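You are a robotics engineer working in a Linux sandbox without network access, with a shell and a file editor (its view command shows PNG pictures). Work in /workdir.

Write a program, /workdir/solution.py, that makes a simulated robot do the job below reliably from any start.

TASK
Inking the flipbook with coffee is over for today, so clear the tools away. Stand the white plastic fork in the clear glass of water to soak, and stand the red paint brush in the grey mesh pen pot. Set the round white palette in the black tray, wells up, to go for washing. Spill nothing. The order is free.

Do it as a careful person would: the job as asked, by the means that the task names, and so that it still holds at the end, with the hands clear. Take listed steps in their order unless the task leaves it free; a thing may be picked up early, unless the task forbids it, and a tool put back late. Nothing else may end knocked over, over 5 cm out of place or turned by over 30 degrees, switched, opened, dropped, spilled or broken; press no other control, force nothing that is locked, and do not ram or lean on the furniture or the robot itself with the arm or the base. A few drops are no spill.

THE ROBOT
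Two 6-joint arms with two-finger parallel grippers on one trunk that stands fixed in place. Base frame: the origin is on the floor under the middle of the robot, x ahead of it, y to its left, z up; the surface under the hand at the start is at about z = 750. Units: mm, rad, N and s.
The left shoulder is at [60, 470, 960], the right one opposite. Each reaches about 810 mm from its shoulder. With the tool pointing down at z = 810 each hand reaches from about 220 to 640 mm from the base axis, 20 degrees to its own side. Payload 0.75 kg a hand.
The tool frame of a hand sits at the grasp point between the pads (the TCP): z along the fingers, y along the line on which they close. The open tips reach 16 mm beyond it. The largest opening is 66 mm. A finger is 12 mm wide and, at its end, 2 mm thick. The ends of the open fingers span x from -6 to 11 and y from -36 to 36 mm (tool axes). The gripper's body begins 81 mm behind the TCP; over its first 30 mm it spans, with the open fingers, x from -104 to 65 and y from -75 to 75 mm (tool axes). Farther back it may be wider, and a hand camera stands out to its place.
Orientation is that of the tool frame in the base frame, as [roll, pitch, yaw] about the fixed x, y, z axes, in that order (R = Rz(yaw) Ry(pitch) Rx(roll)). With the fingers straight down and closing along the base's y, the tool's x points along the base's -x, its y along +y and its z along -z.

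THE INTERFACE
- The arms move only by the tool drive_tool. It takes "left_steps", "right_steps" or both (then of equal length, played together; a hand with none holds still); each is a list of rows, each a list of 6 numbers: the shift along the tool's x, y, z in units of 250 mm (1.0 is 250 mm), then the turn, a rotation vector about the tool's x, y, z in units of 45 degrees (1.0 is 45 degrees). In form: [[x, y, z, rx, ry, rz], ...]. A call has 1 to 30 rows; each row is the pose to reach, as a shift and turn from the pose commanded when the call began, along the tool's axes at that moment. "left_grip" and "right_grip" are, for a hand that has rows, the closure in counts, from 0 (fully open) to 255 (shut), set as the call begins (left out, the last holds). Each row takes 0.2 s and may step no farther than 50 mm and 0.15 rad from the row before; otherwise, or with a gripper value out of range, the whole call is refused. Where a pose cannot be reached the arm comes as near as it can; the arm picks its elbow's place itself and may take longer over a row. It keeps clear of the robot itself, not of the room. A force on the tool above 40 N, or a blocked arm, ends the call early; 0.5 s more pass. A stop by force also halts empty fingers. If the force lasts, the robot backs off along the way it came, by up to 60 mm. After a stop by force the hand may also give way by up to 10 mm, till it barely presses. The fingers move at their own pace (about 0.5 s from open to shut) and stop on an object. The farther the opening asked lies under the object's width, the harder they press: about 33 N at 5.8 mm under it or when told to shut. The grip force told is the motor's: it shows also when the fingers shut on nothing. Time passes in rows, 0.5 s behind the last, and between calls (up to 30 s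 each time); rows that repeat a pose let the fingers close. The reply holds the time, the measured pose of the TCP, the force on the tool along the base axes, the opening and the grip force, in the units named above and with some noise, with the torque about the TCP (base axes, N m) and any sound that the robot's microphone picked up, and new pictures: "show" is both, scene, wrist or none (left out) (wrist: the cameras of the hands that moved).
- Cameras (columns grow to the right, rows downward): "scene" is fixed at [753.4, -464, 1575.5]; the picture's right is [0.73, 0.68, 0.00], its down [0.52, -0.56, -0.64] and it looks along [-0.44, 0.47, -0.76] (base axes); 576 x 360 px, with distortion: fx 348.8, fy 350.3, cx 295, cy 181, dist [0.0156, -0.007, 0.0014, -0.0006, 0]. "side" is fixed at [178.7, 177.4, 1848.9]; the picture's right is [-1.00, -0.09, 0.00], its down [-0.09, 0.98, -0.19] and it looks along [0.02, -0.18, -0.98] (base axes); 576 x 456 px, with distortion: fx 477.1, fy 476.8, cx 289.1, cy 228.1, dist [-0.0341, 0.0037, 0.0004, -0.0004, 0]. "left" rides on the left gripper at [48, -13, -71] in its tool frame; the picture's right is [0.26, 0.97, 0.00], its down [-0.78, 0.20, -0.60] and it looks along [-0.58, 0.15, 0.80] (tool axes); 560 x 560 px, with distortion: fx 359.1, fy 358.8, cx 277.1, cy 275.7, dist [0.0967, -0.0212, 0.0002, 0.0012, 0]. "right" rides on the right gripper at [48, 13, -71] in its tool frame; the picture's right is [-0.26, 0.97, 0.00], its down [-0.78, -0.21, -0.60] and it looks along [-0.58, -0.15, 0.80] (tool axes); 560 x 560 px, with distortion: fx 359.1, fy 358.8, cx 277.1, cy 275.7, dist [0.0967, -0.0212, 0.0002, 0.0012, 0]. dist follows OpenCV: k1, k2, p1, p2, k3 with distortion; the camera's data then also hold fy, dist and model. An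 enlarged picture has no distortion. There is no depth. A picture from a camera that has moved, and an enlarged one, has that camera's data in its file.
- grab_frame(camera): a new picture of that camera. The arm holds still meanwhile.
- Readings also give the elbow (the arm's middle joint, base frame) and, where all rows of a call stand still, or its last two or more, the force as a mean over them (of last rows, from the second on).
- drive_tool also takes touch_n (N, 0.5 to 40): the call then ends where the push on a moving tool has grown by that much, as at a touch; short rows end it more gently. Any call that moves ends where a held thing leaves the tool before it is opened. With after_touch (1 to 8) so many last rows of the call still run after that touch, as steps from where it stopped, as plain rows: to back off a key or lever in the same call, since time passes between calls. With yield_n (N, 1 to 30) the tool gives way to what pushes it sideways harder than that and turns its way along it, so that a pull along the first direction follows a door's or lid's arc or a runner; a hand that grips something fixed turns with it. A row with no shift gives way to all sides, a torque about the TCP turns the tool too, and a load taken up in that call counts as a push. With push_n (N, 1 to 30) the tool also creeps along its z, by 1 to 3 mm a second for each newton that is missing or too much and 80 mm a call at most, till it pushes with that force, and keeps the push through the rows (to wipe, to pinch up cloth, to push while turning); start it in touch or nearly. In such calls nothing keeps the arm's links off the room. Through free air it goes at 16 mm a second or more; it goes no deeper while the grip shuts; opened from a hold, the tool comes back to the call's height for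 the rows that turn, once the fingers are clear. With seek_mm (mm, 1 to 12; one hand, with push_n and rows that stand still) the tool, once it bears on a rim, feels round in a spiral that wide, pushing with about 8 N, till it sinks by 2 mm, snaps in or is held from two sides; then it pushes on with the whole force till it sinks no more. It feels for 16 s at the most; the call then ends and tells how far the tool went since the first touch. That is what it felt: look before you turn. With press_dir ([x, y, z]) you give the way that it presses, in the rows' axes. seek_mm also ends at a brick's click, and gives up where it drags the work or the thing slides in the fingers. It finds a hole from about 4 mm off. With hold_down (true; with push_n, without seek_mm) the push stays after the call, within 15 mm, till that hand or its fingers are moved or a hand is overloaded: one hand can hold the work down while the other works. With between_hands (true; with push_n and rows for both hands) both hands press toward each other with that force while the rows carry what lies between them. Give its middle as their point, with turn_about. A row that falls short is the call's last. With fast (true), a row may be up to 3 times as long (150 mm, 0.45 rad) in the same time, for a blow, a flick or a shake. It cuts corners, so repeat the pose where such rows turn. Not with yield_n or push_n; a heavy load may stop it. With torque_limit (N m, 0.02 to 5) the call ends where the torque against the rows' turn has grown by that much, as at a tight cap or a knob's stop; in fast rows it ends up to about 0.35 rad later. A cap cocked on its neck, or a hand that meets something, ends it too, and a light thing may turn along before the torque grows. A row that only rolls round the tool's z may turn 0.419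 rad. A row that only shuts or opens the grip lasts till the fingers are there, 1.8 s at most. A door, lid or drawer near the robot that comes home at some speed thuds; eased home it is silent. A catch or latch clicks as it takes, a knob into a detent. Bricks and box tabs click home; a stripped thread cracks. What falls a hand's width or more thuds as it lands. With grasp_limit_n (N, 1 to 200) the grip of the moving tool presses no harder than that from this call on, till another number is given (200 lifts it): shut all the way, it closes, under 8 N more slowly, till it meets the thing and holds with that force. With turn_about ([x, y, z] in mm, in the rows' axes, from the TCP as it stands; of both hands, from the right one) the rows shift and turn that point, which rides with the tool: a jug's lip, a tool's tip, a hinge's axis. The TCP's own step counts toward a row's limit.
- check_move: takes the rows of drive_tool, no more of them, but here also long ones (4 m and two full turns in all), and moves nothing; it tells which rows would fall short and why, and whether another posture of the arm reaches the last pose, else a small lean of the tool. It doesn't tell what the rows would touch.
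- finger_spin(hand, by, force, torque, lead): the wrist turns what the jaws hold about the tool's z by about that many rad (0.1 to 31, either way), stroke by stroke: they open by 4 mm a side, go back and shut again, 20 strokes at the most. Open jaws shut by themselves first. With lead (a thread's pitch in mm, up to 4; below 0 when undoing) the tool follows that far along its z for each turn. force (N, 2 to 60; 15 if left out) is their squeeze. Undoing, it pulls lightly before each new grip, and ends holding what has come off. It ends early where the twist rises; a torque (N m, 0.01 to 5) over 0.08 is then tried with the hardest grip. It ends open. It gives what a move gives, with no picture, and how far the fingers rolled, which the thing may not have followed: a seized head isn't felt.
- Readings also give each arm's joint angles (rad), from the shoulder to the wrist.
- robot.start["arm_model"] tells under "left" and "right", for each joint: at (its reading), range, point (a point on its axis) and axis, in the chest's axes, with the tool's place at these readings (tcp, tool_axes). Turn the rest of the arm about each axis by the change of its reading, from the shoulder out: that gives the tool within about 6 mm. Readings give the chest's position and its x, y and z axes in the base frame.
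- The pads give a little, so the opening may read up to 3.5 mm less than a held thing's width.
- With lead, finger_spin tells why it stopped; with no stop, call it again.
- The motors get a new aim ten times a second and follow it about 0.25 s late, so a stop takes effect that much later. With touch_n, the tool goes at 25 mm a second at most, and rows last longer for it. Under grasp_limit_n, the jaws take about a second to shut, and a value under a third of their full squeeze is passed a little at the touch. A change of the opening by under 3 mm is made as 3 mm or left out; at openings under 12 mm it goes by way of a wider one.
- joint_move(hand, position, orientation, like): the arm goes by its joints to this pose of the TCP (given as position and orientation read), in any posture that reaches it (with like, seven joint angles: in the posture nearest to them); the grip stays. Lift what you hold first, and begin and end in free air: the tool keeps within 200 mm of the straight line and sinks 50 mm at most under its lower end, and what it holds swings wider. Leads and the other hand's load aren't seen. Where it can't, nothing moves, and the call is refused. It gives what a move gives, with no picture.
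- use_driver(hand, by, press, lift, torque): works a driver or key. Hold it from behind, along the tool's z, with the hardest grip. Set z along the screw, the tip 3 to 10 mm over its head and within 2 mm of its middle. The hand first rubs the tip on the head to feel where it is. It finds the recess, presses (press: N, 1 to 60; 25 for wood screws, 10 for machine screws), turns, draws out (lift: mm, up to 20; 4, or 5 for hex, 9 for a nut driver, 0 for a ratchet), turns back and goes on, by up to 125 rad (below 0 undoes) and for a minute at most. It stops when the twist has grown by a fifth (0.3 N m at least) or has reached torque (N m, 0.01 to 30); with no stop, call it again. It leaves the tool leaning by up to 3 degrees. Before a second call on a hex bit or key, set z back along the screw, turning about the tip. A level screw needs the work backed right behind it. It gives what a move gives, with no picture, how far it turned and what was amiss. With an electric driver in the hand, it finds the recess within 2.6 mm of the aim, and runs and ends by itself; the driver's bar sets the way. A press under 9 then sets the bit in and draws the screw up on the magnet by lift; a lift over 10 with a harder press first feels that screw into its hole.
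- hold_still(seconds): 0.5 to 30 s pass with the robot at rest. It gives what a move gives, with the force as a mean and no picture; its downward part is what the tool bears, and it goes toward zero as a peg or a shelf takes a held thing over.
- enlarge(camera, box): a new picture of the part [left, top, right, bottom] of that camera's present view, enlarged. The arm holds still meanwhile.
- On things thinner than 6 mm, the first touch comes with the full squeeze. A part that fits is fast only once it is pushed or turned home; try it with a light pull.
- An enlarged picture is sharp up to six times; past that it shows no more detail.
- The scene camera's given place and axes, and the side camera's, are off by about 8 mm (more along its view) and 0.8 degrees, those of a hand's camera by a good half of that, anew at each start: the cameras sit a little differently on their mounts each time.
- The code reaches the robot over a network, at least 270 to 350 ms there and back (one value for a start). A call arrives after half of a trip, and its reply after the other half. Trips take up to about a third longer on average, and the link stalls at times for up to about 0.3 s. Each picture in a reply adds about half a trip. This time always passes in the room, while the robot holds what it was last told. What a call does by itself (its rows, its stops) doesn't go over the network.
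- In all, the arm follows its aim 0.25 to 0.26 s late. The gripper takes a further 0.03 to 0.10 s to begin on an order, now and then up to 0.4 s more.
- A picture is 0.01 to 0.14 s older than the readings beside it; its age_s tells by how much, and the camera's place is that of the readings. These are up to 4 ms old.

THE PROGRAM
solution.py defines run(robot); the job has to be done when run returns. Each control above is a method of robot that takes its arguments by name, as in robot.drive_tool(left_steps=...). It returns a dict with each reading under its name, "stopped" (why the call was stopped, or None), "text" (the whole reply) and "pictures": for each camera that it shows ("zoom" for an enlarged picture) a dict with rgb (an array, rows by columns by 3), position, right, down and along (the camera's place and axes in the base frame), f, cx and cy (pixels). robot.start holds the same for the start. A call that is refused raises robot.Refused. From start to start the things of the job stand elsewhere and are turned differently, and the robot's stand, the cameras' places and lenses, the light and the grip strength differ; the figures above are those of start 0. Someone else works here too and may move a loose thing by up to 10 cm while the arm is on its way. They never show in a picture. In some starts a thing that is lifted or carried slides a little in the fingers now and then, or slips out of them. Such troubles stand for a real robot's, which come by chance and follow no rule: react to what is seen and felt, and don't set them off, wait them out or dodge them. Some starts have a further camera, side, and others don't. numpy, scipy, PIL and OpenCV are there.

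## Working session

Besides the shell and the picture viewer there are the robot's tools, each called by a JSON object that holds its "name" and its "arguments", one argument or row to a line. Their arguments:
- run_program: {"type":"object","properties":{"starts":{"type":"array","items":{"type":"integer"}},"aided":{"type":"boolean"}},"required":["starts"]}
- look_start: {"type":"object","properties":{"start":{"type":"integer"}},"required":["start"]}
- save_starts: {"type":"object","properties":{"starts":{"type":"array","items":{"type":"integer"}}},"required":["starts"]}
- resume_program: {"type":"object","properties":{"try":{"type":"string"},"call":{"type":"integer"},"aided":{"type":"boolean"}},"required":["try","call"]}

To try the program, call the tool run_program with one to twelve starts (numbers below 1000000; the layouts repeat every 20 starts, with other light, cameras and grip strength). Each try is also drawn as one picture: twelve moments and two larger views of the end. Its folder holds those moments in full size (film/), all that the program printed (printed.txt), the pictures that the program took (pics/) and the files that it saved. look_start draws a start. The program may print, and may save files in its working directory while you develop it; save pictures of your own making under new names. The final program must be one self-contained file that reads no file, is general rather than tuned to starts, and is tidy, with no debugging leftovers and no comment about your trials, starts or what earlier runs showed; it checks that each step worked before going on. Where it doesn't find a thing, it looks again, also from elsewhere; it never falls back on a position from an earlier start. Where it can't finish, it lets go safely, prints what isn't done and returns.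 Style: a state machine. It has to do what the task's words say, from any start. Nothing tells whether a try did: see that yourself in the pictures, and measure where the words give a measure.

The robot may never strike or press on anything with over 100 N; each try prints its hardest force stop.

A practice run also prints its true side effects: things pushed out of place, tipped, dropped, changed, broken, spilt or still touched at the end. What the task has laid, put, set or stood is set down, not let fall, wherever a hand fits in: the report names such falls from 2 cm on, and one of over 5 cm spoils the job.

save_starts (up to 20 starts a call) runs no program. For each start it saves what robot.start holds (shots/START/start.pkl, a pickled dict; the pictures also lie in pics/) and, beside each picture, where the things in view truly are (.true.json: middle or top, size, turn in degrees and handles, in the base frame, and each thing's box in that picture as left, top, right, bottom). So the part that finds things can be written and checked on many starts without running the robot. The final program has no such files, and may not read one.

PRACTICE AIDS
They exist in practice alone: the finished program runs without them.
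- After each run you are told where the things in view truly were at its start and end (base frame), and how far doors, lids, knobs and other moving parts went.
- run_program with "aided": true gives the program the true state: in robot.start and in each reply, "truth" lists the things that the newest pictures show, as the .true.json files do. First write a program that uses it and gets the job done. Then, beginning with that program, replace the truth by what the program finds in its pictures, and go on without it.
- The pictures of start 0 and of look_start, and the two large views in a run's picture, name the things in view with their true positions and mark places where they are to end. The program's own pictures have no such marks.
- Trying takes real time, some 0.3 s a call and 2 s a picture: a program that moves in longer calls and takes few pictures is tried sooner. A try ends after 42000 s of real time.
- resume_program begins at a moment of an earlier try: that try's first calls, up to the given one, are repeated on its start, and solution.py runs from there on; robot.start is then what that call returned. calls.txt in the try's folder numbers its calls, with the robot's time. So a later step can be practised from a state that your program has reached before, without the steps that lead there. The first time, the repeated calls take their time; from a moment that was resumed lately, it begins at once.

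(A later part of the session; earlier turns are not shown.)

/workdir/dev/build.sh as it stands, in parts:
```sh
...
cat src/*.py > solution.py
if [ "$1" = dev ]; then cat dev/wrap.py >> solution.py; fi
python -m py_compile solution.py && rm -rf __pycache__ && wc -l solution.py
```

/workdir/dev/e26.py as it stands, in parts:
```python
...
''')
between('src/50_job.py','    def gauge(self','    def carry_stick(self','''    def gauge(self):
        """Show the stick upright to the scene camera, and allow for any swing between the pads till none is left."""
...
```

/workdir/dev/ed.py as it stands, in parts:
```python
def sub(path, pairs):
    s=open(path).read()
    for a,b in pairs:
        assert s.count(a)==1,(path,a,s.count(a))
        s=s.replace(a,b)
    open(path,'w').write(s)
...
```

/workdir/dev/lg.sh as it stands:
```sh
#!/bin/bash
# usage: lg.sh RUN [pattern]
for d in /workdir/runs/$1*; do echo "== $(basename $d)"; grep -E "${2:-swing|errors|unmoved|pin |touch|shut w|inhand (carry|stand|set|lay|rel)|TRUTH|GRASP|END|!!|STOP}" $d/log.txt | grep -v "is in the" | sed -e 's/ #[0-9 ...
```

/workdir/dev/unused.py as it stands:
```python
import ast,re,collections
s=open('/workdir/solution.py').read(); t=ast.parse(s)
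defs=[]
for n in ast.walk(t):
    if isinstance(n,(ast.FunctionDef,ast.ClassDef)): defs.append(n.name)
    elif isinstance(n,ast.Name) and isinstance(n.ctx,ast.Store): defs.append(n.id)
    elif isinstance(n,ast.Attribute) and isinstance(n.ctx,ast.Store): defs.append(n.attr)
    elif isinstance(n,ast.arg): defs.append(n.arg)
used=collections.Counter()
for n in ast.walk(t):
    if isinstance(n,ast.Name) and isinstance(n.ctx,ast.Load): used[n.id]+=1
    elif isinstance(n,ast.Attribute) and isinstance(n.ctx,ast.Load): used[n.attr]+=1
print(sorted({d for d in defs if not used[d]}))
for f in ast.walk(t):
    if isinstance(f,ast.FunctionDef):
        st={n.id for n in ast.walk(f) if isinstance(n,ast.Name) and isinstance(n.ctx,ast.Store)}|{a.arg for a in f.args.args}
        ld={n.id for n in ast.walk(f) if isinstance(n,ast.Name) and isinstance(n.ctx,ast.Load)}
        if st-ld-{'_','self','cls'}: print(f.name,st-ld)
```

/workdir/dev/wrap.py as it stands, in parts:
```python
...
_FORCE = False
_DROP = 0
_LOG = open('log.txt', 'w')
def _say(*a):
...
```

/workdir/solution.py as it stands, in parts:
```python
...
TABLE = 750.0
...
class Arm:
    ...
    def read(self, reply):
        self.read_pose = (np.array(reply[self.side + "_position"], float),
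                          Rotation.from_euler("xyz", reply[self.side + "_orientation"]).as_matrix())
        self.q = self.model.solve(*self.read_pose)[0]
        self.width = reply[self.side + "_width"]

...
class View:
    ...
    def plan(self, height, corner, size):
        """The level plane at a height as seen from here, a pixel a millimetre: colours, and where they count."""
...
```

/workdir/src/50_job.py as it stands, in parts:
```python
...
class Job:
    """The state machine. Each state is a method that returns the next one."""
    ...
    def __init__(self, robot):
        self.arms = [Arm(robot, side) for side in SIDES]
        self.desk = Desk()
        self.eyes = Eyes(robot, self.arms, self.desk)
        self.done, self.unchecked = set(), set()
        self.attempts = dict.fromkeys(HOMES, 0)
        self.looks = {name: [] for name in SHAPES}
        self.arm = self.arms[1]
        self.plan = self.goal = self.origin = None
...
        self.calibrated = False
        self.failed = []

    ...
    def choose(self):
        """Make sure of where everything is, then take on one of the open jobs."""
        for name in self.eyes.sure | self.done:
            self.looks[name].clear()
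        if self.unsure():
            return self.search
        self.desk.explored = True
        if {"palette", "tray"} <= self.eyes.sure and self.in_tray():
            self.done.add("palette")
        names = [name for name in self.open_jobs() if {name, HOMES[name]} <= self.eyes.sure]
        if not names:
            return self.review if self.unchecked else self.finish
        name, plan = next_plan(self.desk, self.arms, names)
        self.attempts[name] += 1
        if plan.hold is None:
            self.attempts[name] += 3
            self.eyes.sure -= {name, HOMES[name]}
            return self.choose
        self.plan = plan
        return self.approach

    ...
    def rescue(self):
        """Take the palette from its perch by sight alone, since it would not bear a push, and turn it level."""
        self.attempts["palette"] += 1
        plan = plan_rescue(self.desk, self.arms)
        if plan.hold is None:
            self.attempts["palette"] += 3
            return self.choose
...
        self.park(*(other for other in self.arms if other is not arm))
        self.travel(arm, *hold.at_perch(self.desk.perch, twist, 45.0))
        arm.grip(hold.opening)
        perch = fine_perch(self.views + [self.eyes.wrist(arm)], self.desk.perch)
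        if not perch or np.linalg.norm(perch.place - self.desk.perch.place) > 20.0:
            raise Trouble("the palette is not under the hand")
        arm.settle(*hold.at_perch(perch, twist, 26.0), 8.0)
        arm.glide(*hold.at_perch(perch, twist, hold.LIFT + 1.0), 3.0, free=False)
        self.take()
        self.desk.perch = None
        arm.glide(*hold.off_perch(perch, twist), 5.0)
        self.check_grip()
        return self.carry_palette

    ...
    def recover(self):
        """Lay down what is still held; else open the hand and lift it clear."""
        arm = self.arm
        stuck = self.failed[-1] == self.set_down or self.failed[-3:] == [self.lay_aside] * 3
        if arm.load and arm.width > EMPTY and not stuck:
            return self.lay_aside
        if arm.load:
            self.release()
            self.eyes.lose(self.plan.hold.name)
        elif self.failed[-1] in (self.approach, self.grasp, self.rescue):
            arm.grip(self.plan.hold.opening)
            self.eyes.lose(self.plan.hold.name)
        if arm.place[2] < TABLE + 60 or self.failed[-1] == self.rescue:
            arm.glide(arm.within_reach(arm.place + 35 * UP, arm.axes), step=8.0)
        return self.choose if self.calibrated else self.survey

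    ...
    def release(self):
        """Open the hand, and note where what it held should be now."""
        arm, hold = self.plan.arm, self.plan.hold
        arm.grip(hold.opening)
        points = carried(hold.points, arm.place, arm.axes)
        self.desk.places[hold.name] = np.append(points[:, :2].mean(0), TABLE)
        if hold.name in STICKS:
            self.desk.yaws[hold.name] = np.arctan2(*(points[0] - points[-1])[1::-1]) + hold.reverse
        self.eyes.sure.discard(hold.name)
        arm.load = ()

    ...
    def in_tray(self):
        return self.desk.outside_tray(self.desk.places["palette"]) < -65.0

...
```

```bash
cd /workdir && dev/lg.sh 030 "DROP|perch|plan |shut w [1-9]|APPROACH|touch|!! In|BUG|END" 125 | grep -v "on purpose" | sed -e 's/ xy .*//' -e 's/rough .* fine/fine/'
```

```text
== 030_start241
 275.1 APPROACH palette right cost 3.1 pitch -28 twist 250  L
 315.1 touch dz 2.5
 318.2 shut w 41.8
 334.8 DROP 0 at [ 98.9 -99. ] -> [449.0, 119.0, 761.0] tilt 0 w 0.0
 394.0 perch fine [-3. 1. -0.] tilt 1 true ([449.0, 119.0, 761.0], 0)
 394.0 APPROACH palette left cost 0.1 pitch 0 twist 50  L
 440.1 touch dz 5.9
 443.2 shut w 41.4
 457.0 DROP 1 at [94. 8.7] -> [456.0, 167.0, 761.0] tilt 0 w 0.0
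 501.8 perch fine [-3. 2. -0.] tilt 0 true ([456.0, 167.0, 761.0], 0)
 501.8 APPROACH palette left cost 0.1 pitch 0 twist 270  L
 535.3 touch dz 5.8
 538.4 shut w 40.7
 565.4 shut w 34.4
 565.4 DROP 2 at [ 241.9 -319.6] -> [446.0, 44.0, 796.0] tilt 32 w 34.4
 593.5 touch dz 6.4
 620.0 END pics 46 cpu 90
== 030_start243
 233.1 APPROACH palette left cost 2.5 pitch 30 twist 350  L
 282.4 touch dz 2.0
 285.8 shut w 41.0
 307.7 DROP 0 at [ 152. -110.3] -> [523.0, 150.0, 822.0] tilt 0 w 0.0
 364.6 perch fine [ 2. -3. 1.] tilt 0 true ([523.0, 150.0, 822.0], 0)
 364.6 plan 0.2 ('left', 0, 50)
 390.1 perch fine [ 1. -3. -0.] tilt 1 true ([523.0, 150.0, 822.0], 0)
 398.5 shut w 40.8
 417.8 DROP 1 at [ 41.1 -59.9] -> [411.0, 218.0, 761.0] tilt 0 w 0.0
 464.9 perch fine [ 1. -4. -1.] tilt 0 true ([411.0, 218.0, 761.0], 0)
 464.9 APPROACH palette left cost 0.2 pitch 0 twist 50  L
 507.1 touch dz 5.4
 510.7 shut w 41.2
 538.5 shut w 39.5
 538.5 DROP 2 at [ 43.7 -481.9] -> [352.0, -110.0, 761.0] tilt 3 w 39.5
 558.6 touch dz 10.6
 568.5 APPROACH palette left cost 0.3 pitch 0 twist 200  L
 611.5 touch dz 4.2
 614.6 shut w 42.0
 650.2 touch dz -1.2
 672.1 END pics 56 cpu 90
== 030_start249
 280.7 APPROACH palette left cost 1.9 pitch 30 twist 310  L
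 329.1 touch dz 1.6
 332.1 shut w 40.6
 352.8 DROP 2 at [ 106.6 -249.8] -> [468.0, 1.0, 763.0] tilt 6 w 0.0
 422.5 perch fine [2. 3. 0.] tilt 5 true ([468.0, 1.0, 763.0], 6)
 422.5 plan 1.1 ('left', -12, 190)
 432.2 perch fine [1. 2. 1.] tilt 5 true ([468.0, 1.0, 763.0], 6)
 439.1 shut w 41.3
 459.4 DROP 0 at [212.1 -31.1] -> [599.0, 224.0, 790.0] tilt 30 w 0.0
 504.9 perch fine [-2. 6. 1.] tilt 29 true ([599.0, 224.0, 790.0], 30)
 504.9 plan 1.2 ('left', 37, 10)
 515.2 perch fine [-1. 6. 0.] tilt 29 true ([599.0, 224.0, 790.0], 30)
 523.3 shut w 40.3
 538.0 DROP 1 at [109.5 -21. ] -> [475.0, 237.0, 791.0] tilt 26 w 0.0
 584.4 perch fine [-1. 3. 1.] tilt 26 true ([475.0, 237.0, 791.0], 26)
 584.4 plan 0.2 ('left', -12, 350)
 601.2 perch fine [-1. 3. 1.] tilt 26 true ([475.0, 237.0, 791.0], 26)
 608.1 shut w 41.6
 614.9 !! In 'carry_palette': the left arm stopped: stopped in row 12 (left hand): the held thing left the tool.
 659.1 perch fine [-2. 2. -1.] tilt 0 true ([433.0, 243.0, 761.0], 0)
 673.6 APPROACH palette left cost 0.2 pitch 0 twist 280  L
 703.8 touch dz 5.2
 707.0 shut w 40.6
 730.3 touch dz 1.0
 750.2 END pics 74 cpu 98
== 030_start251
 296.0 APPROACH palette left cost 1.9 pitch 30 twist 300  L
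 348.5 touch dz 2.0
 351.6 shut w 41.1
 373.7 DROP 2 at [ 4.1 -249. ] -> [371.0, 5.0, 765.0] tilt 6 w 0.0
 437.1 perch fine [-2. -1. 0.] tilt 6 true ([371.0, 5.0, 765.0], 6)
 437.1 plan 0.6 ('left', 12, 220)
 464.3 perch fine [-1. -1. -1.] tilt 6 true ([371.0, 5.0, 765.0], 6)
 471.6 shut w 41.4
 475.2 !! In 'rescue': the left arm stopped: stopped in row 11 (left hand): the held thing left the tool.
 538.9 perch fine [-2. -0. 0.] tilt 6 true ([369.0, 11.0, 764.0], 6)
 538.9 plan 1.3 ('left', 12, 20)
 566.8 perch fine [-2. -0. -0.] tilt 6 true ([369.0, 11.0, 764.0], 6)
 573.9 shut w 41.4
 577.2 !! In 'rescue': the left arm stopped: stopped in row 10 (left hand): the held thing left the tool.
 648.5 perch fine [-3. -1. -2.] tilt 5 true ([368.0, 16.0, 763.0], 5)
 648.5 plan 2.1 ('left', 12, 160)
 662.1 perch fine [-3. -1. -1.] tilt 6 true ([368.0, 16.0, 763.0], 5)
 669.5 shut w 41.4
 688.6 DROP 0 at [ 55.6 -135.5] -> [432.0, 94.0, 799.0] tilt 31 w 0.0
 755.3 perch fine [-3. -1. -1.] tilt 6 true ([425.0, 56.0, 764.0], 6)
 755.3 plan 1.1 ('left', 22, 0)
 771.0 perch fine [-3. 1. -0.] tilt 6 true ([425.0, 56.0, 764.0], 6)
 777.9 shut w 41.0
 800.7 DROP 1 at [21.7 2.7] -> [392.0, 260.0, 761.0] tilt 0 w 0.0
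 844.5 perch fine [-2. -1. -0.] tilt 0 true ([392.0, 260.0, 761.0], 0)
 844.5 APPROACH palette left cost 0.1 pitch 0 twist 290  L
 872.8 !! In 'approach': the palette is not under the hand.
 915.0 perch fine [-3. -1. -1.] tilt 0 true ([301.0, 249.0, 761.0], 0)
 915.0 APPROACH palette left cost 0.1 pitch 0 twist 260  L
 952.9 touch dz 6.3
 956.1 shut w 41.3
 979.2 touch dz 1.6
 998.8 END pics 90 cpu 115
== 030_start257
 280.9 APPROACH palette right cost 1.5 pitch -20 twist 240  L
 326.8 touch dz 2.2
 330.1 shut w 41.8
 355.1 DROP 2 at [ 27. -446.2] -> [443.0, -332.0, 766.0] tilt 7 w 0.0
 397.5 perch fine [-3. 2. -0.] tilt 7 true ([443.0, -332.0, 766.0], 7)
 397.5 plan 2.4 ('right', -20, 160)
 408.6 perch fine [-3. 2. -0.] tilt 7 true ([443.0, -332.0, 766.0], 7)
 415.8 shut w 40.8
 436.7 DROP 0 at [ 83.6 -159.4] -> [507.0, -89.0, 783.0] tilt 23 w 0.0
 507.0 perch fine [-5. 2. -0.] tilt 22 true ([507.0, -89.0, 783.0], 23)
 507.0 plan 1.4 ('right', -20, 270)
 529.5 perch fine [-4. 1. -0.] tilt 22 true ([507.0, -89.0, 783.0], 23)
 536.8 shut w 41.5
 555.7 DROP 1 at [-13.3 -42.6] -> [407.0, 70.0, 761.0] tilt 0 w 0.0
 617.2 perch fine [-5. 2. -1.] tilt 1 true ([407.0, 70.0, 761.0], 0)
 617.2 APPROACH palette left cost 0.1 pitch 0 twist 220  L
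 666.5 touch dz 7.2
 669.7 shut w 41.1
 694.9 touch dz 1.4
 719.6 END pics 60 cpu 93
```

```bash
cd /workdir && python - <<'EOF'
import sys; sys.path.insert(0,'dev')
from ed import *
sub('src/50_job.py',[
("        self.calibrated = self.fallen = False\n","        self.calibrated = False\n"),
(" and self.in_tray() and not self.fallen:"," and self.in_tray():"),
("""        else:
            self.fallen = points[:, 2].mean() > TABLE + 25
""",""),
(" should be now. A palette that falls has not been set down."," should be now."),
(", self.rescue) and self.plan:",", self.rescue):"),
("self.plan, (_, arm, hold, twist, _) = plan, plan","self.plan, arm, hold, twist = plan, plan.arm, plan.hold, plan.twist"),
])
s=open('src/50_job.py').read()
s=s.replace("        self.plan = self.goal = self.origin = self.views = None\n","        self.plan = self.goal = self.origin = None\n        self.views = []  # those that showed the palette on its perch\n")
open('src/50_job.py','w').write(s)
sub('dev/wrap.py',[("_DROP = 3\n","_DROP = 0\n")])
EOF
dev/build.sh && awk 'length>120' solution.py; python dev/unused.py; grep -n "fallen\|truth\|open(\|pickle" solution.py; sed -n '/    def search(self):/,/    def approach/p' src/50_job.py
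```

```text
1793 solution.py
['_', 'score']
rough_perch {'score'}
1136:        """Note that a thing may have fallen or rolled to anywhere."""
    def search(self):
        """Look for a thing: where it is thought to be, all over from the room's cameras, and where little was seen."""
        name = self.unsure()[0]
        looks = self.looks[name]
        if name == "palette" and name in self.eyes.lost and (self.desk.perch or len(looks) % 8 == 0):
            return self.examine
        if len(looks) % 4 == 1:
            self.survey()
        if name in self.desk.places and (not looks or len(looks) % 2):
            self.look(self.arms, self.desk.places[name], 380.0 if name == "tray" else 290.0, looks)
        else:
            self.look(self.arms, self.eyes.hiding_place(name), 380.0, looks)
        if name in STICKS and name not in self.eyes.sure and len(looks) == 2 and self.in_place(name):
            self.done.add(name)
        return self.choose

    def examine(self):
        """See how the palette lies after a mishap: it may have caught on the tray's rim or on a cup."""
        self.park(*self.arms)
        spot, looks = self.desk.places["palette"], []
        far = [view.moved(-self.eyes.error(camera, "palette"))
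               for camera, view in self.eyes.fixed(spot - 220, spot + 220).items()]
        self.desk.perch = rough_perch(far, spot, 150.0)
        self.views = [self.eyes.wrist(self.aim(self.arms, self.desk.perch.place, 320.0, looks)) for _ in range(3)]
        self.desk.perch = fine_perch(self.views, rough_perch(far + self.views, self.desk.perch.place, 80.0))
        self.looks["palette"].append(looks[-1])
        if self.desk.perch:
            self.desk.places["palette"] = np.append(self.desk.perch.place[:2], TABLE)
            if self.desk.perch.top > TABLE + 25:
                return self.rescue
        self.desk.perch = None
        self.eyes.update({self.arm.side: self.views[-1]}, self.lying())
        return self.choose

    def rescue(self):
        """Take the palette from its perch by sight alone, since it would not bear a push, and turn it level."""
        self.attempts["palette"] += 1
        plan = plan_rescue(self.desk, self.arms)
        if plan.hold is None:
            self.attempts["palette"] += 3
            return self.choose
        self.plan, arm, hold, twist = plan, plan.arm, plan.hold, plan.twist
        self.park(*(other for other in self.arms if other is not arm))
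        self.travel(arm, *hold.at_perch(self.desk.perch, twist, 45.0))
        arm.grip(hold.opening)
        perch = fine_perch(self.views + [self.eyes.wrist(arm)], self.desk.perch)
        if not perch or np.linalg.norm(perch.place - self.desk.perch.place) > 20.0:
            raise Trouble("the palette is not under the hand")
        arm.settle(*hold.at_perch(perch, twist, 26.0), 8.0)
        arm.glide(*hold.at_perch(perch, twist, hold.LIFT + 1.0), 3.0, free=False)
        self.take()
        self.desk.perch = None
        arm.glide(*hold.off_perch(perch, twist), 5.0)
        self.check_grip()
        return self.carry_palette

    def approach(self):
```

```bash
cd /workdir && ls && wc -l solution.py && grep -n "_FAKE\|_FORCE\b\|_DROP\|open(" solution.py | head
```

```text
dev
pics
runs
shots
solution.py
src
start0
1793 solution.py
```

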